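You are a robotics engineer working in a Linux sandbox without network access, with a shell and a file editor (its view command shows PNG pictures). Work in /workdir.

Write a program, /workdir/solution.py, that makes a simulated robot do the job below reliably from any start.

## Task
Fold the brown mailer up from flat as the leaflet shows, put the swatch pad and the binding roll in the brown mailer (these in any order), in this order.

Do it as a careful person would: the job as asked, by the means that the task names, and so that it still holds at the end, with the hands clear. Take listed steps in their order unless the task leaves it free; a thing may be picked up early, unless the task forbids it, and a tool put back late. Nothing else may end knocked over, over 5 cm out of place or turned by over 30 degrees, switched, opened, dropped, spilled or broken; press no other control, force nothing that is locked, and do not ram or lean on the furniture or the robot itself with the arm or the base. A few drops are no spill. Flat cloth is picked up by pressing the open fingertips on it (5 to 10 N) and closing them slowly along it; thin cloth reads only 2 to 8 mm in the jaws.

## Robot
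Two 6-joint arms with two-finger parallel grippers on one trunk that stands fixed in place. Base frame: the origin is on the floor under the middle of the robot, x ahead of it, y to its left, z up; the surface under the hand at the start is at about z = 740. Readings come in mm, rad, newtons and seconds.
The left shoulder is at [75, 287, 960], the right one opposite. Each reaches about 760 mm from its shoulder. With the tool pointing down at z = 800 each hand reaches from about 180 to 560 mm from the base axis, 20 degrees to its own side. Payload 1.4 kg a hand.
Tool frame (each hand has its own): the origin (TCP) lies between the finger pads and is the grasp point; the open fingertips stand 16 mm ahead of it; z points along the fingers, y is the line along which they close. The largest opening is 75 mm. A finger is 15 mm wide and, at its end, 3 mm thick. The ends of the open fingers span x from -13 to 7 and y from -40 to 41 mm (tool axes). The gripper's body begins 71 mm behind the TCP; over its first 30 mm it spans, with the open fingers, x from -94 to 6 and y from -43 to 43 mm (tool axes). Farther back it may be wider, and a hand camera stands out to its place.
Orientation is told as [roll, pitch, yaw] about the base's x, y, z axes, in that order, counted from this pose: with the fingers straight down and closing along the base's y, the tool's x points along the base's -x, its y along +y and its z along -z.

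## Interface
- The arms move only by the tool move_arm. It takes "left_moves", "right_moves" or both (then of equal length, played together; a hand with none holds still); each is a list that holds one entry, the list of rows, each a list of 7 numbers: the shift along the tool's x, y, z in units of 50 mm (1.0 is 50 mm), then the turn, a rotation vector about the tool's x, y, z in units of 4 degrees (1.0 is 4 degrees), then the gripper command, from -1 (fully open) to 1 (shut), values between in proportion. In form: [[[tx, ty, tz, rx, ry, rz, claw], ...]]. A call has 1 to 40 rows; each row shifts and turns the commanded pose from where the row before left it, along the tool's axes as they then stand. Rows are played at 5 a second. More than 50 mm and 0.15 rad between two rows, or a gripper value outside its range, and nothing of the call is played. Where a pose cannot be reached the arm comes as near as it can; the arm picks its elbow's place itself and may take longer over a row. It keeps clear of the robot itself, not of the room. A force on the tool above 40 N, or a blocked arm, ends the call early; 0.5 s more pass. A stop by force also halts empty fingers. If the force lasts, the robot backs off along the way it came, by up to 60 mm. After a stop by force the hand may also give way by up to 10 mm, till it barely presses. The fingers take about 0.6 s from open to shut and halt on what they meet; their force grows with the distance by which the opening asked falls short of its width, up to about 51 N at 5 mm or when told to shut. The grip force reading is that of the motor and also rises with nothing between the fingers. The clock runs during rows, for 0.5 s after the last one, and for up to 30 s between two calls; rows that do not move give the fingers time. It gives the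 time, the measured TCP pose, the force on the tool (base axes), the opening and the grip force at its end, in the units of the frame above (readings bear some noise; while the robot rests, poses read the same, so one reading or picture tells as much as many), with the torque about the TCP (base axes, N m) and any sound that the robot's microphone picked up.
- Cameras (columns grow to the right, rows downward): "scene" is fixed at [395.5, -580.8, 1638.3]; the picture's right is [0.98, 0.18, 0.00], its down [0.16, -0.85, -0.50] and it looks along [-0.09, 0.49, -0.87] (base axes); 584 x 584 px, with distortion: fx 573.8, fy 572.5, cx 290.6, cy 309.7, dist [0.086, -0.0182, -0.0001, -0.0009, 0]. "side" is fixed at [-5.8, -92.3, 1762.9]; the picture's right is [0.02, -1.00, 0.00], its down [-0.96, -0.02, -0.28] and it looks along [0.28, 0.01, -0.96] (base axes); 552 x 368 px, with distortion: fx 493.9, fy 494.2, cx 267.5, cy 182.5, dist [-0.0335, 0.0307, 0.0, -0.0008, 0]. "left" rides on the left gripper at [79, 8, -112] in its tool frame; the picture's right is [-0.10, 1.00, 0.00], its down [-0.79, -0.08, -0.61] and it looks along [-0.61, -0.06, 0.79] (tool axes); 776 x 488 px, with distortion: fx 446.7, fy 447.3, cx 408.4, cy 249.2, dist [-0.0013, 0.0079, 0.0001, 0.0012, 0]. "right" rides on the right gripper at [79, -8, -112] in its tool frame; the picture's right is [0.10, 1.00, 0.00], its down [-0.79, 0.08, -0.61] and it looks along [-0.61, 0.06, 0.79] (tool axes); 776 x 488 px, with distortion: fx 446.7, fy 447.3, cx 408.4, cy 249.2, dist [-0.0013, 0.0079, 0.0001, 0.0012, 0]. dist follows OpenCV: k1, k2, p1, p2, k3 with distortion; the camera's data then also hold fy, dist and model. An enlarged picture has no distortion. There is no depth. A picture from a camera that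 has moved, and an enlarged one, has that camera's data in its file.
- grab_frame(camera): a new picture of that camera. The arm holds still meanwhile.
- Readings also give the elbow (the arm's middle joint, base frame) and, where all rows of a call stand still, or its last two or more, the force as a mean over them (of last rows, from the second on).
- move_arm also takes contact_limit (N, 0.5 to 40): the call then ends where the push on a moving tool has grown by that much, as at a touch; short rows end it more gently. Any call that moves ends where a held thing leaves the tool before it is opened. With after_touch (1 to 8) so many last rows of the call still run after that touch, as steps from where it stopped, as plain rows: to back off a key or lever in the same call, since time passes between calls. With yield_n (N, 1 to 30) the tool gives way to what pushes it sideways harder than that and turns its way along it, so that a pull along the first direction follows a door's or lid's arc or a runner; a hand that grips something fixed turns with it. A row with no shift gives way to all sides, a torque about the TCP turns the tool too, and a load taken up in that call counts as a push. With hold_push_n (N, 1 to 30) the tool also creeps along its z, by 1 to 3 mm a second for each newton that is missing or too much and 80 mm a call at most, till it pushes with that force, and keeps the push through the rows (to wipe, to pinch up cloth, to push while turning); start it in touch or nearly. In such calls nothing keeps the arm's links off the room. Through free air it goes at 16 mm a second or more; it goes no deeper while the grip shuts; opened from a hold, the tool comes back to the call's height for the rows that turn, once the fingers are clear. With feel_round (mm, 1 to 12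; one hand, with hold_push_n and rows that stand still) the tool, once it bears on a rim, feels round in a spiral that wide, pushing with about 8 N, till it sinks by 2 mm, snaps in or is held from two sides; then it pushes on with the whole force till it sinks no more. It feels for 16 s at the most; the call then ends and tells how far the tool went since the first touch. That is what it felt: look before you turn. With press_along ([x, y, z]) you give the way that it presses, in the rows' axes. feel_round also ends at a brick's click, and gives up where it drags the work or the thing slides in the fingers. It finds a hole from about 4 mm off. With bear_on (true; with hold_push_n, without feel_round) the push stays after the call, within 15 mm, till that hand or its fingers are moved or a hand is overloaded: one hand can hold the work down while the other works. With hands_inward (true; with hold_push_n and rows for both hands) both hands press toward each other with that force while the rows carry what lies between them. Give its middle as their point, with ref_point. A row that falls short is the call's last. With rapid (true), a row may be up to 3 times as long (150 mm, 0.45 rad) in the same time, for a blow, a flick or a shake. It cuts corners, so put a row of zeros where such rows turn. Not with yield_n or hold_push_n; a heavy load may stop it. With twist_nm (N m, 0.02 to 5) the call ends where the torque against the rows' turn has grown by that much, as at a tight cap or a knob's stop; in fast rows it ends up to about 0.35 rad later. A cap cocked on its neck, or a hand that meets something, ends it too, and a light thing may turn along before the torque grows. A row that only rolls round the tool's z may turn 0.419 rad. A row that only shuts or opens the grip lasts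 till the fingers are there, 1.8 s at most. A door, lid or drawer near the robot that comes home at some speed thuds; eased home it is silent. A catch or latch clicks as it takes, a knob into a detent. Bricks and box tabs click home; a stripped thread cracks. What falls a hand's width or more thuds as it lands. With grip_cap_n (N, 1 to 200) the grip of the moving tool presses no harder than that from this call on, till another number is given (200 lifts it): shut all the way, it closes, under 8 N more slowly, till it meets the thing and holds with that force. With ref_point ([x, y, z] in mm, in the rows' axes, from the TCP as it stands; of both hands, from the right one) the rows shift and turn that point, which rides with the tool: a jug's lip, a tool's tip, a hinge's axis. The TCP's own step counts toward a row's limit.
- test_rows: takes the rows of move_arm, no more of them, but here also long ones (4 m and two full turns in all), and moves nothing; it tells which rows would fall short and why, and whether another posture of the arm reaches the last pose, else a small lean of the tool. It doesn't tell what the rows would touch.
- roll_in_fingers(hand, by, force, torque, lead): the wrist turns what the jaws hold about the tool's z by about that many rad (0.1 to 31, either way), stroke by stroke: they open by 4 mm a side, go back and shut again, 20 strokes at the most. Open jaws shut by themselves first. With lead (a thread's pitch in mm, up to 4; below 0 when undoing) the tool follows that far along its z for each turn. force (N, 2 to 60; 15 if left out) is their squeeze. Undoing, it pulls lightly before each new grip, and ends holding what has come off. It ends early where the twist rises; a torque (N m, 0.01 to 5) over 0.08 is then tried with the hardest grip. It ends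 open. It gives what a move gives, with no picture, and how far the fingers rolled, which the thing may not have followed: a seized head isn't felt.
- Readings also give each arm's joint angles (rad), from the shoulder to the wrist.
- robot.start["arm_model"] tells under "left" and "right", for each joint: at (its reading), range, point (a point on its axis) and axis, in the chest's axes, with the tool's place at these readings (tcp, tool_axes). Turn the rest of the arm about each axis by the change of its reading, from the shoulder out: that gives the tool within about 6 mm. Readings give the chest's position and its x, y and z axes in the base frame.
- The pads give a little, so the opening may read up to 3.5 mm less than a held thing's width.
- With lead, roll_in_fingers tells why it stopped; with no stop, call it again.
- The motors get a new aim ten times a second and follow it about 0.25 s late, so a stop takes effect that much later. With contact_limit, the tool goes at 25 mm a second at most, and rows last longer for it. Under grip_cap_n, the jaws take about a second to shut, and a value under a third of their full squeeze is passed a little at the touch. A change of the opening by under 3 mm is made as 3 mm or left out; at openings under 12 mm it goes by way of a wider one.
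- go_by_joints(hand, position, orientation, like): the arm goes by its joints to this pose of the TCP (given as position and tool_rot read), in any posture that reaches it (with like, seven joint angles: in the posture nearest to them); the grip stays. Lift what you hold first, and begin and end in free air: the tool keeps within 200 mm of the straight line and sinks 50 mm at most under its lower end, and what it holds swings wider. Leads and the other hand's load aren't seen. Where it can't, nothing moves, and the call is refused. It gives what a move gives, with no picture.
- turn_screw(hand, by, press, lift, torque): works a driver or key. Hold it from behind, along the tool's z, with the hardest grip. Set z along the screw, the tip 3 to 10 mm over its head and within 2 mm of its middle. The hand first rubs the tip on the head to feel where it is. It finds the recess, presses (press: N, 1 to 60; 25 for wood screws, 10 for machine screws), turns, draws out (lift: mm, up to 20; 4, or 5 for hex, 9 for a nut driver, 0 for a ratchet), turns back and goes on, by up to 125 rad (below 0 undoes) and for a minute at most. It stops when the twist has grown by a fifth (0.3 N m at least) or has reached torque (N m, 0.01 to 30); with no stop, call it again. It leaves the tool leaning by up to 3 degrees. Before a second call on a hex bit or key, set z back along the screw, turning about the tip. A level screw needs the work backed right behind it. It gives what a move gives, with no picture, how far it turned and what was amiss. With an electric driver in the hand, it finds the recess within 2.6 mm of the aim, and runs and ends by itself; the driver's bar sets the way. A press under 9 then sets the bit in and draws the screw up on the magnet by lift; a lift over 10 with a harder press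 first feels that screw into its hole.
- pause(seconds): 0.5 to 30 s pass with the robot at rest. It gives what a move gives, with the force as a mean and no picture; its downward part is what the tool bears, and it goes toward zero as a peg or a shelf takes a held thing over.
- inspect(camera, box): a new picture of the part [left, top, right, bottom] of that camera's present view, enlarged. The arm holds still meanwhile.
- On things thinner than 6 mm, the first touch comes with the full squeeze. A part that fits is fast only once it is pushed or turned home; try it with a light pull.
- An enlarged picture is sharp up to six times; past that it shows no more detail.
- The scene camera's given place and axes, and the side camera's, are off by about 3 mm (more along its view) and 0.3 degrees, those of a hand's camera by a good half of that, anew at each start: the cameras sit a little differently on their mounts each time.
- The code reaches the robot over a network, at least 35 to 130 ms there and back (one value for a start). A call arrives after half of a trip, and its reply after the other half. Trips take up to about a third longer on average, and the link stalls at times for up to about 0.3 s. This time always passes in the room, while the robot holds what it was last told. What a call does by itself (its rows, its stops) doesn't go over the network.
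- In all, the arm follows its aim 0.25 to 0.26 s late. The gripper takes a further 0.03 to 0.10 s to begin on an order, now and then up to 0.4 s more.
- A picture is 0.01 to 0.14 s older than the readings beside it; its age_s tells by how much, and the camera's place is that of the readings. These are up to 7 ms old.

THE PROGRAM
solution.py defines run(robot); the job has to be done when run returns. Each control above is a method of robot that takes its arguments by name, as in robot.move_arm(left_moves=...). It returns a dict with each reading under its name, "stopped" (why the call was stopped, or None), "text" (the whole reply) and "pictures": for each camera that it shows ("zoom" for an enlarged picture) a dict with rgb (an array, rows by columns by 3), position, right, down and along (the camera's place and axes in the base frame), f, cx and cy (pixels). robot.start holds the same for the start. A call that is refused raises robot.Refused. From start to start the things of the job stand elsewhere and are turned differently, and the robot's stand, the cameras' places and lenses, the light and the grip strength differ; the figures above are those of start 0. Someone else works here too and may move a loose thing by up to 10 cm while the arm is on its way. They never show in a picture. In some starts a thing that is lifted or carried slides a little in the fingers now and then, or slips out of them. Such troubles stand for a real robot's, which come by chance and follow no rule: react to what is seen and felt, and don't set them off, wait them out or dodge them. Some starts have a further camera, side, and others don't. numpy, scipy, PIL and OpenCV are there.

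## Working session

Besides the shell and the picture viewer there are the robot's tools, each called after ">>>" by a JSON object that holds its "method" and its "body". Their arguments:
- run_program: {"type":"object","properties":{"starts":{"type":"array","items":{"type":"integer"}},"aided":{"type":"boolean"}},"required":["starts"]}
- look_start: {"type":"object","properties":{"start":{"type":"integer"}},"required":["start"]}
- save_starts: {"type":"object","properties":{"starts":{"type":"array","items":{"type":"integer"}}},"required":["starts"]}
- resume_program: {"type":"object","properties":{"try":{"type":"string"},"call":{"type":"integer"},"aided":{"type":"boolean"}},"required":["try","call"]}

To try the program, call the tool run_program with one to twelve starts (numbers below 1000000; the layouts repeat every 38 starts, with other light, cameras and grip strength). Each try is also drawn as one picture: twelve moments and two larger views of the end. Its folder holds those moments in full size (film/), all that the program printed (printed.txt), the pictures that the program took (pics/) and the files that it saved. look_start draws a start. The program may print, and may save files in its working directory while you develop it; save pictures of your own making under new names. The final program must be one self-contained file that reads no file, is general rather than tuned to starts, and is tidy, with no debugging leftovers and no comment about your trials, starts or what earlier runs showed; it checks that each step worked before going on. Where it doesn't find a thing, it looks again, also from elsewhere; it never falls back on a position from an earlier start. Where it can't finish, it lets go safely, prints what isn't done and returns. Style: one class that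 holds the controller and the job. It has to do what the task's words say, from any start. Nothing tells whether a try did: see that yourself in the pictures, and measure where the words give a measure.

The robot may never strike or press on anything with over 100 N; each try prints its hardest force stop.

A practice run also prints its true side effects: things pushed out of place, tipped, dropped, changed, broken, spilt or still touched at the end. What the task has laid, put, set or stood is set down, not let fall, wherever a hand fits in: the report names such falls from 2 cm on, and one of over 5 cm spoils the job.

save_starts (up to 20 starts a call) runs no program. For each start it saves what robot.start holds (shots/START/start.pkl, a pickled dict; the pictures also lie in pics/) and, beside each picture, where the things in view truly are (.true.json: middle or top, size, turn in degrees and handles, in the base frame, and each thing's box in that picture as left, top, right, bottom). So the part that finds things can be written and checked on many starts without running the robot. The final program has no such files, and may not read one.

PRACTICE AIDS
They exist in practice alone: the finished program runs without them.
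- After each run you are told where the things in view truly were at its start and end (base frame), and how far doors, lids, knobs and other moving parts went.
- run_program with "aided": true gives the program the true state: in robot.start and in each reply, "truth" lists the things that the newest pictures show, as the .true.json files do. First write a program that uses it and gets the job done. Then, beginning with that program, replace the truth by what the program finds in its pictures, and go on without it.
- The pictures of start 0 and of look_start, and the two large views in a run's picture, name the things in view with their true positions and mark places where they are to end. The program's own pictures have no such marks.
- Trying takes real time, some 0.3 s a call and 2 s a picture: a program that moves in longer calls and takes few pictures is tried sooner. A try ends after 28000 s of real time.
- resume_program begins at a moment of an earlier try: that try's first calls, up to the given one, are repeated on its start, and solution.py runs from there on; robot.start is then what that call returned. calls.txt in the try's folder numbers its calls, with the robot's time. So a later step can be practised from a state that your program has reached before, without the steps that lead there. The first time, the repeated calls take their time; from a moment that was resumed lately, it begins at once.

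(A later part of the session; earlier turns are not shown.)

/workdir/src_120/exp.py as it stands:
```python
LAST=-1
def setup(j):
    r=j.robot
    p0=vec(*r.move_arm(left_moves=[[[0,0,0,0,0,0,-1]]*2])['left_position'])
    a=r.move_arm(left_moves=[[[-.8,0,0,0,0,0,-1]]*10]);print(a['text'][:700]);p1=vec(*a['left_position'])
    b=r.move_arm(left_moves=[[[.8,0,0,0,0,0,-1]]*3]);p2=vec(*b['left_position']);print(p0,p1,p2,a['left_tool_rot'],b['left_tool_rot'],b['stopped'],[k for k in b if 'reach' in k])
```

```bash
cd /workdir; cat src/c_see.py src/harness.py src/fine.py src/exp.py; cat src/a3_room.py; cat t67.py; cat t96.py
```

```text
    # ---- Seeing

    def picture(self, camera):
        return self.robot.grab_frame(camera=camera)['pictures'][camera]

    def shoot(self, hand):
        """The arm's posture, and a picture of the hand's camera placed in the tool's frame."""
        view = view_of(self.picture(hand))
        position, axes = self.mount[hand]
        turn = view.axes.T @ axes
        return (self.posture(hand, view.position - turn @ position, turn, self.push[hand]),
                view._replace(position=position, axes=axes))

    def sight(self, hand, shot, errors=None):
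        """The view of a shot, from where the camera truly was."""
        errors = self.errors[hand] if errors is None else errors
        place, turn = self.corrected(hand, shot[0], errors)
        mount = nudged(shot[1], errors[24:])
        return mount._replace(position=place + turn @ mount.position, axes=mount.axes @ turn.T)

    def within_reach(self, hand, step):
        """The step, drawn lower or toward the hand's shoulder as far as its reach asks."""
        origin, axes, _ = self.frame(hand)
        home = ((self.shoulder(hand) + (150, 0, 0) - origin) @ axes - step.point) * (1, 1, 0)
        for back in np.arange(0, 1, 0.05):
            for height in (step.point[2], min(step.point[2], 130)):
                nearer = step._replace(point=vec(*step.point[:2], height) + back * home)
                if self.room(hand, [nearer]) > 20 and chest_gap(*self.target(hand, nearer)) > -10:
                    return nearer
        raise Trouble(f'the {hand} hand cannot get above the mailer')

    def find_blank(self):
        """The blank's rough pose: from the fixed cameras if they show it, else from the hands."""
        def best_of(pictures):
            return max((seek_mailer(view_of(picture), vec(360, 100, 0), {}, 230, 60)
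                        for picture in pictures), key=lambda found: found[1])

        pose, score = best_of(picture for name, picture in self.robot.start['pictures'].items()
                              if name not in HANDS)
        for v in (260, 120):
            if score > 0.25:
                break
            self.pose = vec(360, 0, 0)
            self.play({hand: self.swing(hand, Step((-60, v, 230), tool(-35))) for hand in HANDS})
            pose, score = best_of(map(self.picture, ('scene', *HANDS)))
        if score < 0.15:
            raise Trouble('the flat mailer is not to be seen')
        return pose

    def survey(self):
        """Views the blank from many postures, to learn its pose and both arms' errors."""
        blank = self.find_blank()
        self.pose = vec(max(blank[0], 380), blank[1], np.clip(blank[2], 5, 15))
        shots = []
        for point, turn in SURVEY:
            step = Step(point, tool(*turn))
            self.play({hand: self.swing(hand, self.within_reach(hand, step)) for hand in HANDS})
            shots += [(hand, self.shoot(hand)) for hand in HANDS]
        fits = [align(seek_camera(self.sight(hand, shot), blank), blank, {}, (3, 15), (0, 0), {},
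                      (20, 12, 6, 3)) for hand, shot in shots]
        blank = self.calibrate(blank, shots, [fit.edges for fit in fits])
        edges = [find_edges(self.sight(hand, shot), blank, {}, 5) for hand, shot in shots]
        self.pose = self.calibrate(blank, shots, edges)
        return [self.sight(hand, shot) for hand, shot in shots]

    def calibrate(self, blank, shots, edges):
        """Fits both arms' errors and the blank's pose to the edges found in the shots."""
        used = [(hand, shot, found) for (hand, shot), found in zip(shots, edges)
                if len(found.chosen) > 50]
        if min(sum(hand == each for each, _, _ in used) for hand in HANDS) < 5:
            raise Trouble('the hands do not see enough of the blank')
        doubt = np.r_[20, 20, 3, ARM_ERRORS, ARM_ERRORS]

        def unpack(x):
            return blank + (x * doubt)[:3], dict(zip(HANDS, np.split((x * doubt)[3:], 2)))

        def misses(x):
            pose, errors = unpack(x)
            return 0.3 * np.concatenate([x] + [
                misfit(self.sight(hand, shot, errors[hand]), pose, {}, found)
                for hand, shot, found in used])

        start = np.r_[0, 0, 0, self.errors['left'], self.errors['right']] / doubt
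        result = least_squares(misses, start, loss='soft_l1', f_scale=0.3, max_nfev=15)
        if np.median(abs(result.fun[len(doubt):])) > 0.3 * 2.5:
            raise Trouble('the pictures of the blank do not agree')
        pose, self.errors = unpack(result.x)
        for hand in HANDS:
            self.aim[hand] = self.true_pose(hand)
        return pose

    def look(self, hand, *creases, locate=True, anywhere=False):
        """Brings these creases' angles, and the mailer's pose, up to date from a new picture."""
        view = self.sight(hand, self.shoot(hand))
        fit = read_mailer(view, self.pose, self.angles, creases)
        agreed = agreement(*fit[:3])
        if locate and agreed < (0.78 if anywhere else 0.6):
            for angles in (self.angles, {**self.angles, **self.known}):
                pose = seek_mailer(view, self.pose, angles, 120, 30)[0]
                other = read_mailer(view, pose, angles, creases)
                if agreement(*other[:3]) > max(agreed + 0.1, 0.7) and len(other.edges.chosen) > 25:
                    fit, agreed, self.angles = other, agreement(*other[:3]), dict(angles)
            if anywhere and agreed < 0.4:
                raise Trouble('the mailer does not look as it should')
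            if not anywhere and np.linalg.norm(fit.pose - self.pose) > 15:
                raise Trouble('the mailer has moved')
        self.angles.update({crease: fit.angles[crease] for crease in creases})
        if locate and len(fit.edges.chosen) > 25:
            self.pose = fit.pose
            self.angles.update({wall: fit.angles[wall] for wall in ('front', 'back')
                                if fit.angle_doubt.get(wall, 9) < 1.5})
        self.known = dict(self.angles)
        return fit

import pickle, glob, builtins, time, traceback, os
np.set_printoptions(precision=1,suppress=True,linewidth=200)
def print(*a):
    with open('notes.txt','a') as f: builtins.print(*a,file=f)
TN={'tuck flap':'tuck','front wall':'front','back wall':'back','lid':'lid'}
for _s in HANDS:
    for _n,_k in [('outer wall','outer'),('wall top','top'),('inner wall','inner'),('front ear','front ear'),('back ear','back ear'),('lid wing','wing')]: TN[f'{_s} {_n}']=f'{_s} {_k}'
MID={'floor':(0,0),'back':(92.9,0),'front':(-92.9,0),'lid':(184.3,0)}
for _s,_k in SIDE.items(): MID.update({_s+' back ear':(91.8,128.4*_k),_s+' front ear':(-91.8,128.4*_k),_s+' inner':(0,196.4*_k),_s+' outer':(0,132.4*_k),_s+' top':(0,164.8*_k),_s+' wing':(186.1,113.4*_k)})
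def short(n): return n if ' ' not in n else n[0].upper()+''.join(w[0] for w in n.split()[1:])
def truth_of(truth):
    C={};an={}
    for t in truth or []:
        if t['name'].startswith('brown') and 'centre' in t:
            n=TN.get(t['name'][13:],'floor');C[n]=t['centre']
            if 'now' in t: an[n]=t['now']
            if n=='floor': fl=t
    return C,an
def plain(x):
    if hasattr(x,'_fields'): return {'__nt':type(x).__name__,'v':[plain(a) for a in x]}
    if isinstance(x,dict): return {k:plain(v) for k,v in x.items()}
    if isinstance(x,(list,tuple)): return type(x)(plain(v) for v in x)
    return x.copy() if isinstance(x,np.ndarray) else x
def unplain(x):
    if isinstance(x,dict): return globals()[x['__nt']](*map(unplain,x['v'])) if '__nt' in x else {k:unplain(v) for k,v in x.items()}
    if isinstance(x,(list,tuple)): return type(x)(unplain(v) for v in x)
    return x
class Spy:
    def __init__(s,robot): s.r=robot;s.start=robot.start;s.angles={};s.C={};s.T={};s.feed(robot.start)
    def feed(s,r):
        if r.get('truth'):
            s.C,an=truth_of(r['truth']);s.angles.update(an);s.T.update({t['name']:t for t in r['truth']})
        return r
    def pose(s):
        F=fold(s.angles);ks=[k for k in MID if k in s.C and abs((F[k][0]@vec(*MID[k],1.4)+F[k][1])[2]+740-s.C[k][2])<2.5]
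        if len(ks)<3: return None
        a=np.array([(F[k][0]@vec(*MID[k],1.4)+F[k][1])[:2] for k in ks]);b=np.array([s.C[k][:2] for k in ks]);a0,b0=a-a.mean(0),b-b.mean(0)
        y=np.degrees(np.arctan2((a0[:,0]*b0[:,1]-a0[:,1]*b0[:,0]).sum(),(a0*b0).sum()))
        return np.r_[b.mean(0)-spin((0,0,y))[:2,:2]@a.mean(0),y]
    def __getattr__(s,n):
        f=getattr(s.r,n);return (lambda **k:s.feed(f(**k))) if callable(f) and n!='Refused' else f
class Dev(MailerJob):
    gauge=None;use_truth=False
    def __init__(s,robot):
        if robot.start['clock']>0: robot.start={**robot.start,**robot.pause(seconds=.5),'pictures':pickle.load(open('/workdir/shots/0/start.pkl','rb'))['pictures']}
        super().__init__(Spy(robot));s.log=[];s.states={};s.hand='left';s.seen={}
    KEEP=('stages','lastpic','robot','reading','log','states','seen')
    def checkpoint(s,i):
        s.states[i]=dict({k:plain(v) for k,v in s.__dict__.items() if k not in s.KEEP and not callable(v)},_spy=(dict(s.robot.angles),dict(s.robot.T)),_clock=s.reading['clock'],_pos=[s.read_pose(h)[0] for h in HANDS])
        pickle.dump(s.states,open('states.pkl','wb'));print(f'== stage {i} at {s.reading["clock"]:.1f}')
    def restore(s,t0):
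        for f in sorted(glob.glob('/workdir/runs/*/states.pkl'))[::-1]:
            S=pickle.load(open(f,'rb'))
            for i,d in sorted(S.items()):
                if abs(d['_clock']-t0)<2.5 and sum(np.linalg.norm(p-s.read_pose(h)[0]) for p,h in zip(d['_pos'],HANDS))<3:
                    s.__dict__.update({k:unplain(v) for k,v in d.items() if k[0]!='_' and k!='use_truth'});s.robot.angles={**d['_spy'][0],**s.robot.angles};s.robot.T={**d['_spy'][1],**s.robot.T}
                    s.home=s.home if s.home.any() else s.pose;s.order={h:Order(*o[:2],s.opening[h]) for h,o in s.order.items()};s.states={k:v for k,v in S.items() if k<i};print('resumed',f,i);return i
        raise SystemExit('no state')
    def picture(s,c):
        s.lastpic=super().picture(c);return s.lastpic
    def shoot(s,hand):
        shot=super().shoot(hand);p=s.lastpic;v=s.sight(hand,shot)
        s.log.append(dict(cam=hand,pic=p,tag=f"{s.reading['clock']:.0f}",posture=shot[0],mount=shot[1][:2],view=v[:2],pose=s.pose.copy(),angles=dict(s.angles),tpose=s.tpose(),tangles=dict(s.robot.angles),T=dict(s.robot.T),clock=s.reading['clock'],reading={k:v for k,v in s.reading.items() if k not in('pictures','text','truth')}))
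        return shot
    def tpose(s):
        t=s.robot.pose()
        return t if t is None or s.gauge is None else s.gauged(t)
    def gauged(s,t): return (t-s.gauge[0])@spin((0,0,s.gauge[1][2]-s.gauge[0][2])).T+s.gauge[1]
    def saw(s,name,pose,score):
        t=s.robot.T.get(name);e=''
        if t and s.gauge is not None:
            e=pose-s.gauged(vec(*t['centre'][:2],t.get('yaw',0)));e[2]=(e[2]+90)%180-90 if name==PAD else 0;e=f"err{e.round().astype(int)} z{t['centre'][2]:.0f}"+f" tilt{t.get('tilt')}"*bool(t.get('tilt'))
        print(f'   saw{len(s.log)-1} {name[-4:]} {pose.round().astype(int)} {score:.2f} {e}')
    def play(s,rows,**k):
        s.hand=list(rows)[0];super().play(rows,**k)
    def survey(s):
        t=time.process_time();r=super().survey();tp=s.robot.pose()
        if tp is not None: s.gauge=tp,s.pose.copy()
        print('survey',s.pose,'gauge',None if tp is None else s.pose-tp,'cpu',round(time.process_time()-t));return r
    def note(s,text):
        h=s.hand;_,ax,_=s.frame(h);an=s.robot.angles;tp=s.tpose()
        ch=' '.join(f'{short(k)}={v:.0f}' for k,v in an.items() if abs(v-s.seen.get(k,0))>=1.5);s.seen.update({k:v for k,v in an.items() if abs(v-s.seen.get(k,0))>=1.5})
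        mv='' if tp is None or np.abs((tp-s.pose)/(2.5,2.5,1)).max()<1 else f'M{np.r_[(tp-s.pose)[:2]@spin((0,0,tp[2]))[:2,:2],tp[2]-s.pose[2]].round().astype(int)}'
        if s.robot.C.get('floor',(0,0,0))[2]>743: mv+=f" UP{s.robot.C['floor'][2]-741:.0f}"
        err=(s.true_pose(h)[0]+s.true_pose(h)[1]@TIP-s.aim[h][0]-s.aim[h][1]@TIP)@ax
        f=lambda a:','.join(f'{x:.0f}' for x in a)
        o=vec(*s.reading[HANDS[h=='left']+'_wrist_force'])
        if np.linalg.norm(o)>28 or 8<np.linalg.norm(o)<11: mv+=f' H({f(o)})'
        print(f"[{s.reading['clock']:.0f}] {text}: {h[0]}({f(s.tip(h))}) e({f(err)}) F({f(vec(*s.reading[h+'_wrist_force'])@ax)}) g{s.width(h):.0f}/{s.reading[h+'_finger_force']:.0f} {ch} {mv} {'CLICK'*s.reading['text'].count('click')}".replace('-0,','0,').replace('-0)','0)'))
    def look(s,hand,*creases,**k):
        f=super().look(hand,*creases,**k);s.hand=hand;s.log[-1].update(creases=creases,k=k);tp=s.tpose()
        s.note(f"look{len(s.log)-1} n{len(f.edges.chosen)} a{agreement(*f[:3]):.2f} "+' '.join(f'{short(c)}:{s.angles[c]:.0f}/{s.robot.angles.get(c,0):.0f}' for c in creases))
        return f
def run(robot):
    t0=robot.start['clock'];j=Dev(robot);first=j.restore(t0) if t0>0 else 0
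    try:
        setup(j)
        for i,st in enumerate(j.stages()):
            if first<=i<=LAST: j.checkpoint(i);st()
        j.checkpoint(min(LAST+1,i+1))
    except Exception as e:
        tb=traceback.extract_tb(e.__traceback__);print('EXC',type(e).__name__,str(e)[:200],[f'{t.name}:{t.lineno}' for t in tb[1:]][:6])
        for j.hand in HANDS: j.note('end')
    pickle.dump(plain(j.log),open('log.pkl','wb'))
def use_fine(j):
    def fine(t):
        a=j.robot.angles;h=j.hand;_,ax,m=j.frame(h);R=ax.T@j.true_pose(h)[1]@m
        f=lambda a:','.join(f'{x:.0f}' for x in a)
        print(f"{t}({f(j.tip(h))})r{np.degrees(np.arcsin(-R[1,2])):.0f} F({f(vec(*j.reading[h+'_wrist_force'])@ax)}) g{j.width(h):.0f}/{j.reading[h+'_finger_force']:.0f} "+' '.join(f'{c}{a.get(k,0):.0f}' for c,k in zip(('o','t','i','fe','be','F','B'),(h+' outer',h+' top',h+' inner',h+' front ear',h+' back ear','front','back'))),'CLICK'*j.reading['text'].count('click'))
    j.note=fine
LAST=30
def setup(j):
    pass
def cells(xs, ys, z):
    return np.stack(np.broadcast_arrays(xs[:, None], ys, z), -1)


def seek_thing(view, name, centre, far):
    """The pose of the thing that best matches a view within that far, and how well (0 to 1)."""
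    ticks = np.arange(-far - 60, far + 61, 2.0)
    plane = cells(centre[0] + ticks, centre[1] + ticks, TABLE + THINGS[name][2])
    colour = sample(view.colour, project(view, plane))
    (red, green, blue), chroma = cv2.split(colour), chroma_of(colour)
    offsets = cells(*[np.arange(-60, 61, 2.0)] * 2, 0)

    def match(mask, *parts):
        template = sum(weight * where / where.sum() for weight, where in parts)
        return cv2.matchTemplate(np.float32(mask), np.float32(template), cv2.TM_CCORR)

    def roll_scores(_):
        radius = np.linalg.norm(offsets, axis=-1)
        return match((red > 1.5 * green) & (red > 1.3 * blue), (-0.3, radius < 11),
                     (1, (radius > 15) & (radius < 27)), (-0.5, (radius > 28) & (radius < 34)))

    def pad_scores(yaw):
        along, across, _ = np.moveaxis(abs(offsets @ spin((0, 0, yaw))), -1, 0)
        beyond = np.maximum(along - 46.5, across - 26.5)
        band = (beyond < 0) & (along < 17)
        white = match(np.clip((green - 115) / 40, 0, 1) * (abs(chroma) < 0.1), (-0.3, band),
                      (1, (beyond < 0) & (along > 18)), (-0.6, (beyond > 1) & (beyond < 7)))
        return white * np.minimum(match((blue > 1.25 * green) & (green < 95), (4, band)), 1)

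    yaws = np.arange(0, 180, 4 if far < 150 else 10) if name == PAD else [0]
    scores = np.array(list(map(pad_scores if name == PAD else roll_scores, yaws)))
    best, row, column = np.unravel_index(scores.argmax(), scores.shape)
    return vec(*plane[row + 30, column + 30, :2], yaws[best]), scores.max()


def filled(corners):
    """Points spread over a convex polygon and along its rim."""
    corners, grid = np.array(corners, float), lattice((330, 10), (330, 10))
    rim = [np.linspace(a, b, int(np.linalg.norm(b - a) / 8) + 1, endpoint=False)
           for a, b in zip(corners, np.roll(corners, -1, 0))]
    return np.pad(np.vstack([grid[inside(corners, grid)], *rim]), ((0, 0), (0, 1)))


def moved(points, pose):
    """The points of something that lies on the table at x, y and yaw, in the base frame."""
    return points @ spin((0, 0, pose[2])).T + (pose[0], pose[1], TABLE)


def piled(points, heights):
    return np.vstack([points + height * UP for height in heights])


def nearness(area, pose, points, margin):
    """How far each point comes inside this margin round an area of the mailer's frame."""
    local = (points - (pose[0], pose[1], TABLE)) @ spin((0, 0, pose[2]))
    return np.maximum(margin - area.query(local, distance_upper_bound=margin)[0], 0)


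@lru_cache
def hand_balls(opening):
    """Balls that enclose a hand: their centres in the tool's frame, and their radii."""
    finger = ((0, -3, 12, 6), (-3, -2.5, -6, 9), (-19, -2.5, -6, 9), (-7, 1, -29, 13),
              (-36, 1, -29, 13), (-12, 5, -56, 18), (-40, 5, -56, 18), (-68, 5, -56, 18))
    balls = np.array([(x, s * (opening / 2 + y), z, r) for x, y, z, r in finger for s in (1, -1)]
                     + [(x, y, -85, 22) for x in (-75, -18) for y in (-22, 22)]
                     + [(-44, 0, -135, 32), (-44, 0, -180, 45), (86, 0, -124, 24)])
    return balls[:, :3], balls[:, 3]


HAND_HULL = np.vstack([np.linspace((x, s * y, z), (far_x, s * far_y, far_z), 6) for s in (1, -1)
                       for x, y, z, far_x, far_y, far_z in ((7, 43, 16, 8, 68, -68),
                                                            (-13, 43, 16, -94, 68, -68),
                                                            (104, 20, -112, 100, 20, -135))])
PANEL_POINTS = [filled(panel.corners) for panel in PANELS.values()]
FOOTPRINTS = {ROLL: filled([27 * spin((0, 0, angle))[0, :2] for angle in range(0, 360, 30)]),
              PAD: filled([(46.5, 26.5), (46.5, -26.5), (-46.5, -26.5), (-46.5, 26.5)])}

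# Areas of the mailer's frame: the flat blank, where the hands sweep no higher than the things
# before and while the right side is raised, where they come near anything taller, where the
# finished box goes, and the corners of what has to lie on the table.
BLANK = cKDTree(np.vstack(PANEL_POINTS))
LOW_SWEEP = cKDTree(np.vstack([BLANK.data, filled([(-30, 100), (-30, -240), (-66, -240), (-135, -165),
                                                   (-170, -100), (-170, 100)])]))
SIDE_SWEEP = cKDTree(filled([(66, -100), (62, -230), (25, -290), (-50, -290), (-66, -230),
                             (-66, -100)]))
HIGH_SWEEP = cKDTree(filled([(58, 180), (58, -180), (38, -312), (-130, -318), (-190, -250),
                             (-190, 250), (-130, 318), (38, 312)]))
PACKING_ROOM = filled([(-90, 100), (-90, -130), (40, -130), (110, -185), (300, -185), (300, 100)])
FOOTING = np.array([(u, v, 0) for u, v in ((-64, 103), (-64, -103), (0, 235), (0, -235), (200, 0))])


def chest_gap(place, turn):
    """How far a hand could still move toward the robot; the chest's upper edge is bevelled."""
    x, _, z = (place + HAND_HULL @ turn.T).T
    return (x - CHEST_FRONT + 4 * np.maximum(z - CHEST_TOP, 0)).min()


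def card_points(pose, angles):
    return np.vstack([points @ turn.T + shift
                      for points, turn, shift in zip(PANEL_POINTS, *placed(pose, angles))])


def map_table(views, known):
    """The table's edges, the spots where something unknown stands, and these with a margin."""
    def solid(mask):
        mask = cv2.morphologyEx(np.uint8(mask), cv2.MORPH_OPEN, np.ones((3, 3)))
        _, parts, sizes, _ = cv2.connectedComponentsWithStats(mask)
        return (mask > 0) & (sizes[parts, cv2.CC_STAT_AREA] > 50)

    spots = cells(np.arange(60, 860, 5.0), np.arange(-560, 640, 5.0), TABLE)
    seen = bare = 0
    for view in views:
        near = np.linalg.norm(spots - view.position, axis=-1) < 2.6 * (view.position[2] - TABLE)
        colour = sample(view.colour, project(view, spots))
        bluest = np.percentile(np.append(chroma_of(view.colour)[view.table > 0], 0), 25)
        table = (sample(view.table, project(view, spots)) > 0.5) & (chroma_of(colour) < 0.55 * bluest)
        seen += near & (table | (colour[..., 1] > 75))
        bare += near & table
    covered = cKDTree(known).query(spots, distance_upper_bound=15)[0] < 15
    sure = solid((bare > 1) & (bare > 0.6 * seen))
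    _, parts = cv2.connectedComponents(np.uint8(sure | covered))
    edges = ConvexHull(spots[sure & np.isin(parts, parts[covered])][:, :2]).equations
    open_edges = edges[(edges[:, 0] < 0.15) & (edges[:, 1] > -0.15)]
    taken = solid((bare < 0.3 * seen) & ~covered & (inset(open_edges, spots) > 12))
    return edges, spots[taken], spots[cv2.dilate(np.uint8(taken), np.ones((5, 5))) > 0]


def inset(edges, points):
    """How far points lie inside the table's edges."""
    return -(points[..., :2] @ edges[:, :2].T + edges[:, 2]).max(-1)


import sys;A=sys.argv;sys.argv=['x']
exec(open('dry.py').read().split("if __name__")[0].replace("exec(src)","exec(src.replace('if room < 0 or too_near > 30:','if 0:'))"))
for pose,tray in eval(A[1]):
    j=Dry(30,pose)
    for h in HANDS: j.park(h)
    j.rec=[]
    for st in j.stages()[2:21]: st()
    w={}
    for (a,b,c),v in check(j,tray,lim=dict(ik=12,slab=0,hands=12,card=6,board=15,tray=10,wall=10,door=20)).items():
        k=(a.replace('<bend','').replace('follow<',''),b,c);w[k]=min(w.get(k,v),v)
    print(pose,tray,'; '.join(f'{a} {b} {c} {v[0]:.0f} {v[1]}' for (a,b,c),v in w.items()))
exec(open('t95.py').read().split("if __name__=='__main__':\n  for T")[0])
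for T,U in (([(10,52,68,10),(35,42,76,25),(50,32,75,38),(70,20,68,52)],182),([(10,58,68,10),(35,44,76,25),(50,32,75,38),(70,20,68,52)],182),([(10,58,64,10),(35,44,72,25),(50,32,73,38),(70,20,68,52)],182)):
    print(T,U,'|'.join(f' {a},{o}: '+f(ev(under(T,a,o,ab,U),a,75)) for a,o,ab in((10,48,10),(10,20,0),(10,0,0),(22,0,0),(35,0,0),(70,0,0))))
for T in ([(54,45,48,0,185,108),(70,30,45,0,195,108),(90,10,30,5,190,102)],[(54,45,42,0,185,108),(70,30,42,0,195,108),(90,10,30,5,190,102)],[(54,40,40,0,180,108),(70,28,42,0,192,108),(90,10,30,5,190,102)]):
    print(T,'|'.join(f' {a},{o}: '+f(ev(behind(T,a,o),a+(8 if a<55 else 0),0)) for a,o in((45,50),(54,50),(54,25),(54,0),(62,0),(70,0),(75,62))))
```

```bash
cd /workdir; cat s.sh f.sh h.sh; ./s.sh 123 | cut -c1-260
```

```text
#!/bin/bash
# s.sh RUN: troubles and stages
for d in runs/$1*; do echo "## $d $(tail -c 300 $d/printed.txt | tr '\n' ' ' | cut -c1-150)"; grep -E "TROUBLE|EXC|== stage" $d/notes.txt | sed -E 's/ e\([^)]*\)//; s/\(the readings are from after the stop\); the commanded pose is now the measured one//; s/the force on the tool passed its limit//; s/a move ended early//' | awk '/== stage/{st=$3;t=$5;next}{print "  s" st " " substr($0,1,170)} END{print "  last stage " st " at " t}'; done
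#!/bin/bash
# f.sh run_dir_glob [pattern]
cat runs/$1*/notes.txt | grep -E "${2:-.}" | sed -E 's/ e\([^)]*\)//; s/leg \[[^]]*\] \[[^]]*\]/leg/' | cut -c1-${W:-110}
#!/bin/bash
# compact crease log
W=${W:-120} ./f.sh $1 | grep -v saw | sed -E 's/\[ *(-?[0-9]+)\.[0-9]* +(-?[0-9]+)\.[0-9]* +(-?[0-9]+)\.[0-9]* *\]: [lr]\([^)]*\)/@\1,\3/; s/ +/ /g' | awk '{ if ($2 ~ /^(probe|roll|down)/) {$1=""; printf "%s|", $0} else print "\n" $0 }' | grep -v '^$'
## runs/123_start0 
  s4 [238] TROUBLE  (stopped in row 10 (left hand):  at 40 N ): l(211,141,40) F(0,0,2) g75/0   
  s6 [409] TROUBLE the crease of the front panel does not stay folded: r(-69,221,146) F(2,-1,0) g74/0   
  s6 [430] TROUBLE the right hand cannot reach [241.  36. 771.]: r(-137,83,98) F(0,0,0) g0/39   
  s6 [456] TROUBLE the right hand cannot reach [237.  37. 771.]: r(-136,82,97) F(0,-2,0) g0/39   
  s6 [482] TROUBLE the right hand cannot reach [233.  37. 771.]: r(-137,81,97) F(1,-1,-1) g0/39   
  s6 [507] TROUBLE the right hand cannot reach [230.  38. 771.]: r(-134,82,98) F(1,0,1) g0/39   
  s6 [532] TROUBLE the right hand cannot reach [229.  33. 798.]: r(-131,83,97) F(0,-2,-1) g0/39   
  s6 [555] TROUBLE  (stopped in row 3 (left hand):  at 40 N ): l(-40,44,7) F(0,-1,5) g50/0  M[-28   3   1] 
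  s6 [616] TROUBLE the crease of the front panel does not stay folded: r(-71,220,150) F(0,0,-1) g75/0   
  s6 EXC Trouble the crease of the front panel does not stay folded ['persist:1829']
  last stage 6 at 362.6
## runs/123_start11 
  s2 [228] TROUBLE  (stopped in row 4 (left hand):  at 46 N ): l(-86,64,9) F(0,-1,19) g70/0  M[-4 -2  0] 
  s2 [258] TROUBLE  (stopped in row 2 (left hand):  at 40 N ): l(-91,64,7) F(-1,0,3) g62/0   
  s2 [285] TROUBLE  (stopped in row 2 (left hand):  at 40 N ): l(-90,65,5) F(-1,0,2) g65/0  M[-2 -3  0] 
  s2 [329] TROUBLE the crease of the front panel does not stay folded: l(-97,221,147) F(0,1,0) g75/0   
  s2 [381] TROUBLE the crease of the front panel does not stay folded: l(-74,219,148) F(2,0,0) g75/0   
  s3 [546] TROUBLE the crease of the back panel does not stay folded: l(-68,217,148) F(2,1,0) g75/0   
  s4 [628] TROUBLE  (stopped in row 11 (left hand):  at 40 N ): l(224,124,39) F(0,0,1) g75/0   
  s9 [961] TROUBLE  (stopped in row 4 (left hand):  at 40 N ): r(-45,112,18) F(3,-1,0) g0/40 Rfe=65 M[ 0  5 -1] 
  s16 [1441] TROUBLE the swatch pad is not where it was put: r(-154,128,104) F(3,-3,-1) g66/0  M[ 3 -3  0] 
  s19 [1537] TROUBLE the crease of the right outer panel does not stay folded: r(-72,221,150) F(-3,2,0) g75/0   
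  s20 [1666] TROUBLE  (stopped in row 1 (left hand):  at 40 N ): r(-16,96,12) F(2,1,1) g8/51 Ri=112 Rt=68 M[1 3 0] 
  s21 [1745] TROUBLE  (stopped in row 10 (left hand):  at 40 N ): l(11,59,9) F(0,0,2) g50/0 back=90 M[14 32  3] 
  s22 [1797] TROUBLE the binding roll is not between the fingers: r(-161,108,11) F(0,0,0) g0/37  M[1 2 0] 
  last stage 25 at 1890.6
## runs/123_start13 
  s2 [157] TROUBLE the crease of the front panel does not stay folded: l(-74,224,150) F(2,0,0) g75/0   
  s2 [188] TROUBLE the left hand cannot reach [339. 122. 775.]: l(-87,68,24) F(-4,-3,24) g54/14   
  s6 [437] TROUBLE  (stopped in row 3 (right hand):  at 40 N ): r(-121,69,4) F(0,0,0) g0/41 front=11  H(1,5,30) 
  s16 [1064] TROUBLE the hand does not get over the swatch pad: r(-86,283,170) F(3,-1,0) g75/0   
  s16 [1106] TROUBLE the hand does not get over the swatch pad: r(-85,280,169) F(0,0,1) g75/0  M[ 2 -3  0] 
  s16 [1151] TROUBLE the hand does not get over the swatch pad: r(-84,280,169) F(4,-1,0) g75/0  M[ 3 -3  0] 
  last stage 25 at 1381.9
## runs/123_start20 
  s2 [190] TROUBLE the crease of the front panel does not stay folded: l(-69,225,149) F(2,1,0) g75/0   
  s2 [244] TROUBLE the crease of the front panel does not stay folded: l(-69,223,142) F(2,0,1) g74/0   
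  s10 [831] TROUBLE the crease of the left back ear panel does not stay folded: l(-63,219,144) F(2,0,1) g0/41   
  s10 [918] TROUBLE the crease of the left back ear panel does not stay folded: l(-63,220,144) F(0,0,-1) g0/42   
  s10 [1005] TROUBLE the crease of the left back ear panel does not stay folded: l(-63,220,144) F(-1,1,0) g0/41   
  s10 [1096] TROUBLE the crease of the left back ear panel does not stay folded: l(-63,220,144) F(3,2,1) g0/41   
  s10 [1181] TROUBLE the crease of the left back ear panel does not stay folded: l(-63,221,144) F(2,1,1) g0/42   
  s10 [1275] TROUBLE the crease of the left back ear panel does not stay folded: l(-64,220,144) F(0,-1,-1) g0/42   
  s10 [1302] TROUBLE the mailer does not look as it should: l(-42,205,130) F(-1,-1,1) g0/42  M[5 2 0] 
  s10 [1400] TROUBLE the crease of the left back ear panel does not stay folded: l(-64,221,145) F(-1,0,0) g0/41   
  s10 EXC Trouble the crease of the left back ear panel does not stay folded ['persist:1829']
  last stage 10 at 755.4
## runs/123_start22 
  s2 [281] TROUBLE the crease of the front panel does not stay folded: l(-70,222,148) F(0,-1,0) g75/0   
  s2 [318] TROUBLE the crease of the front panel does not stay folded: l(-72,221,149) F(-1,0,0) g75/0   
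  s3 [456] TROUBLE the crease of the back panel does not stay folded: l(-69,221,146) F(3,1,0) g75/0   
  s4 [536] TROUBLE  (stopped in row 9 (left hand):  at 40 N ): l(205,156,45) F(-1,0,0) g75/0   
  s4 [574] TROUBLE  (stopped in row 9 (left hand):  at 40 N ): l(208,155,45) F(-1,0,2) g75/0   
  s4 [611] TROUBLE  (stopped in row 9 (left hand):  at 40 N ): l(204,157,45) F(1,-1,-1) g75/0   
  s4 [649] TROUBLE  (stopped in row 10 (left hand):  at 40 N ): l(212,150,45) F(1,-1,-1) g75/0   
  s4 [688] TROUBLE  (stopped in row 9 (left hand):  at 40 N ): l(207,158,45) F(1,0,0) g75/0   
  s4 [728] TROUBLE  (stopped in row 9 (left hand):  at 40 N ): l(206,155,45) F(1,1,-1) g75/0   
  s4 [770] TROUBLE  (stopped in row 9 (left hand):  at 40 N ): l(207,156,45) F(1,0,0) g75/0  M[-5 -2  0] 
  s4 [814] TROUBLE  (stopped in row 10 (left hand):  at 40 N ): l(210,154,45) F(0,0,-1) g75/0   
  s4 EXC Trouble  (stopped in row 10 (left hand):  at 40 N ) ['persist:1829']
  last stage 4 at 526.2
## runs/123_start28 
  s2 [206] TROUBLE the crease of the front panel does not stay folded: l(-73,222,148) F(2,1,-1) g75/0   
  s4 [319] TROUBLE  (stopped in row 10 (left hand):  at 40 N ): l(213,146,41) F(0,1,0) g75/0   
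  s4 [355] TROUBLE  (stopped in row 10 (left hand):  at 40 N ): l(207,152,41) F(-1,0,0) g75/0   
  s4 [392] TROUBLE  (stopped in row 9 (left hand):  at 40 N ): l(205,156,41) F(0,0,1) g75/0   
  s11 [882] TROUBLE the crease of the left front ear panel does not stay folded: l(-70,218,149) F(-1,1,-1) g75/0   
  s11 [950] TROUBLE the crease of the left front ear panel does not stay folded: l(-71,218,150) F(2,0,0) g75/0   
  s11 [1021] TROUBLE the crease of the left front ear panel does not stay folded: l(-70,218,151) F(1,0,0) g75/0  M[ 8 -5  3] 
  s11 [1060] TROUBLE  (stopped in row 10 (right hand):  at 40 N ): l(-112,133,40) F(0,0,0) g0/35  M[ 7 -1  1] 
  s11 [1136] TROUBLE the crease of the left front ear panel does not stay folded: l(-71,219,150) F(1,0,1) g75/0   
  s12 [1244] TROUBLE  (stopped in row 7 (left hand): the arm was blocked (forearm on something outside); the commanded pose is now the measured one): l(55,196,146) F(-1,0,2) g0
  s12 [1283] TROUBLE  (stopped in row 7 (left hand): the arm was blocked (forearm on something outside); the commanded pose is now the measured one): l(62,201,139) F(-2,0,2) g0
  s12 [1322] TROUBLE  (stopped in row 7 (left hand): the arm was blocked (forearm on something outside); the commanded pose is now the measured one): l(57,201,139) F(-5,-1,1) g
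  s12 [1361] TROUBLE  (stopped in row 6 (left hand): the arm was blocked (forearm on something outside); the commanded pose is now the measured one): l(52,218,133) F(1,1,0) g0/
  s12 [1399] TROUBLE  (stopped in row 6 (left hand): the arm was blocked (forearm on something outside); the commanded pose is now the measured one): l(49,216,138) F(0,1,1) g0/
  s12 [1436] TROUBLE  (stopped in row 6 (left hand): the arm was blocked (forearm on something outside); the commanded pose is now the measured one): l(43,208,144) F(-4,-1,1) g
  s12 [1477] TROUBLE  (stopped in row 5 (left hand):  at 40 N ): l(44,222,139) F(2,0,0) g0/0   
  s12 [1514] TROUBLE  (stopped in row 6 (left hand): the arm was blocked (forearm on something outside); the commanded pose is now the measured one): l(38,215,147) F(-1,0,1) g0
  s12 EXC Trouble  (stopped in row 6 (left hand): the arm was blocked (forearm on something outside); the commanded pose is now the measured one) ['persist:1829']
  last stage 12 at 1213.2
## runs/123_start31 
  s23 [1151] TROUBLE  (right hand out of reach, approached as far as the arm can): r(24,14,24) F(-2,1,2) g64/0 back=88 lid=-7  UP14 
  last stage 25 at 1172.2
## runs/123_start5 
  s2 [186] TROUBLE the crease of the front panel does not stay folded: l(-70,222,149) F(2,0,0) g75/0   
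  s4 [308] TROUBLE  (stopped in row 9 (left hand):  at 40 N ): l(205,154,41) F(0,1,1) g75/0   
  s4 [346] TROUBLE  (stopped in row 10 (left hand):  at 40 N ): l(209,152,42) F(0,1,0) g75/0   
  s4 [384] TROUBLE  (stopped in row 9 (left hand):  at 40 N ): l(206,155,41) F(0,-1,0) g75/0   
  s4 [424] TROUBLE  (stopped in row 11 (left hand):  at 40 N ): l(213,141,42) F(-1,0,0) g75/0   
  s4 [467] TROUBLE  (stopped in row 9 (left hand):  at 40 N ): l(206,156,42) F(0,0,1) g75/0  M[-3 -1  0] 
  s4 [510] TROUBLE  (stopped in row 11 (left hand):  at 40 N ): l(217,131,41) F(-1,-1,0) g75/0  M[-4 -2  0] 
  s4 [551] TROUBLE  (stopped in row 9 (left hand):  at 40 N ): l(207,154,42) F(0,0,0) g75/0  M[-6 -2  0] 
  s4 [598] TROUBLE  (stopped in row 9 (left hand):  at 40 N ): l(207,154,42) F(0,0,0) g75/0   
  s4 EXC Trouble  (stopped in row 9 (left hand):  at 40 N ) ['persist:1829']
  last stage 4 at 296.8
```

```bash
cd /workdir; ls runs | tail -12; awk '/== stage 16/,/== stage 17/' runs/123_start11/notes.txt | cut -c1-200 | head -40; echo ......; awk '/== stage 22/,/== stage 25/' runs/123_start11/notes.txt | cut -c1-200 | head -60
```

```text
120_start31
120_start5
121_start28
122_start28
123_start0
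123_start11
123_start13
123_start20
123_start22
123_start28
123_start31
123_start5
== stage 16 at 1382.1
[1397] hold: l(16,35,9) e(3,-1,1) F(-6,-1,24) g50/0 front=88  
   saw87 roll [290 -30   0] 0.32 err[ 6 -8  0] z756
   saw87  pad [ 196 -130    0] 0.39 err[-271  -56    0] z752
   saw88 roll [284 -26   0] 0.92 err[ 0 -4  0] z756
   saw88  pad [460 -80   0] 0.48 err[-7 -6  0] z752
   saw89 roll [288 -24   0] 0.66 err[ 4 -2  0] z756
   saw89  pad [204  44 170] 0.32 err[-263  118  -10] z752
   saw90 roll [284 -26   0] 0.68 err[ 0 -4  0] z756
   saw90  pad [464 -80   0] 0.85 err[-3 -6  0] z752
[1410] plan 157 [12, (0, -12, 21), array([274. ,  69.8,  90. ])]: r(-53,398,171) e(0,1,1) F(4,-2,0) g75/0   
   saw91  pad [460 -76   0] 0.77 err[-7 -2  0] z752
[1425] at: r(18,283,12) e(-2,3,1) F(1,-1,0) g75/0  M[ 2 -3  0] 
[1427] grip: r(18,284,12) e(-2,3,0) F(0,0,0) g55/21  M[ 2 -3  0] 
[1432] over: r(-154,118,47) e(-1,4,0) F(-1,1,-1) g55/21  M[ 3 -3  0] 
[1436] down 11: r(-155,117,16) e(-3,3,5) F(-1,2,8) g55/22  M[ 3 -3  0] 
   saw92  pad [264  72 100] 0.24 err[-5 -4  8] z752
[1441] TROUBLE the swatch pad is not where it was put: r(-154,128,104) e(0,2,-1) F(3,-3,-1) g66/0  M[ 3 -3  0] 
   saw93 roll [288 -26   0] 0.33 err[ 4 -4  0] z756
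   saw93  pad [ 194 -126   10] 0.40 err[ -75 -202  -82] z752
   saw94 roll [284 -26   0] 0.89 err[ 0 -4  0] z756
   saw94  pad [274   8 100] 0.41 err[  5 -68   8] z752
   saw95 roll [288 -24   0] 0.69 err[ 4 -2  0] z756
   saw95  pad [280  10 100] 0.40 err[ 11 -66   8] z752
   saw96 roll [286 -26   0] 0.67 err[ 2 -4  0] z756
   saw96  pad [256  70 100] 0.42 err[-13  -6   8] z752
   saw97 roll [286 -24   0] 0.95 err[ 2 -2  0] z756
   saw97  pad [270  72  90] 0.80 err[ 1 -4 -2] z752
== stage 17 at 1463.7
......
== stage 22 at 1781.0
[1781] plan 127 [29, (105, 0, 21), array([404.2, 156. ,  56.6])]: r(-74,217,153) e(-2,1,3) F(-2,1,0) g0/39  M[1 2 0] 
   saw114 roll [286 -26   0] 0.77 err[ 2 -4  0] z756
[1792] at: r(-162,109,11) e(0,0,1) F(-1,-1,1) g75/0  M[1 2 0] 
[1797] grip: r(-161,108,11) e(0,-1,1) F(0,0,0) g0/37  M[1 2 0] 
[1797] TROUBLE the binding roll is not between the fingers: r(-161,108,11) e(0,-1,1) F(0,0,0) g0/37  M[1 2 0] 
   saw115 roll [328 -81   0] 0.53 err[ 4 -4  0] z756
   saw115  pad [ 198 -157    0] 0.29 err[ -71 -233   88] z752
   saw116 roll [322 -81   0] 0.85 err[-2 -4  0] z756
   saw116  pad [ 500 -133   10] 0.14 err[ 231 -209  -82] z752
   saw117 roll [328 -79   0] 0.69 err[ 4 -2  0] z756
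   saw117  pad [ 274 -111  110] 0.35 err[   5 -187   18] z752
   saw118 roll [ 566 -401    0] 0.27 err[ 242 -324    0] z756
   saw118  pad [ 222 -173  170] 0.16 err[ -47 -249   78] z752
   saw119 roll [322 -81   0] 0.95 err[-2 -4  0] z756
   saw119  pad [268  69  90] 0.63 err[-1 -7 -2] z752
[1817] plan 127 [29, (90, 0, 21), array([404.2, 156. ,  56.6])]: r(-173,200,168) e(2,1,-2) F(-2,2,0) g75/0   
   saw120 roll [324 -81   0] 0.79 err[ 0 -4  0] z756
[1827] at: r(-133,172,11) e(2,1,1) F(1,0,0) g75/0  M[1 2 0] 
[1829] grip: r(-132,172,11) e(2,1,1) F(0,0,1) g53/25  M[1 2 0] 
[1835] over: r(-5,-46,97) e(2,-1,2) F(1,-3,0) g53/25   
[1843] down 3: r(-4,-44,16) e(2,1,5) F(2,-1,7) g53/25   
   saw121 roll [412 164   0] 0.83 err[2 3 0] z759
== stage 23 at 1848.0
[1848] plan 54 [29, (0, 0, 21), array([425. ,  84.7,  11.6])]: r(-25,-25,103) e(2,-1,-2) F(4,-4,0) g65/0 lid=-2 M[ 1  3 -1] 
   saw122  pad [270  71  92] 0.83 err[ 1 -5  0] z752
[1861] at: r(-155,12,9) e(2,1,2) F(-1,0,1) g74/0  M[ 1  3 -1] 
[1864] grip: r(-155,12,8) e(2,1,2) F(-1,-1,-1) g52/25  M[ 1  3 -1] 
[1870] over: r(1,35,90) e(0,3,-1) F(-3,3,-1) g52/26  M[ 1  3 -1] 
[1878] down 5: r(6,32,15) e(5,0,7) F(-2,0,8) g52/25  M[ 5  4 -1] 
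   saw123  pad [437  87  12] 0.82 err[ 2 -1  1] z755
== stage 24 at 1882.3
   saw124 roll [413 165   0] 0.72 err[1 1 0] z759
   saw124  pad [435  87  12] 0.95 err[ 1 -1  1] z755
== stage 25 at 1890.6
```

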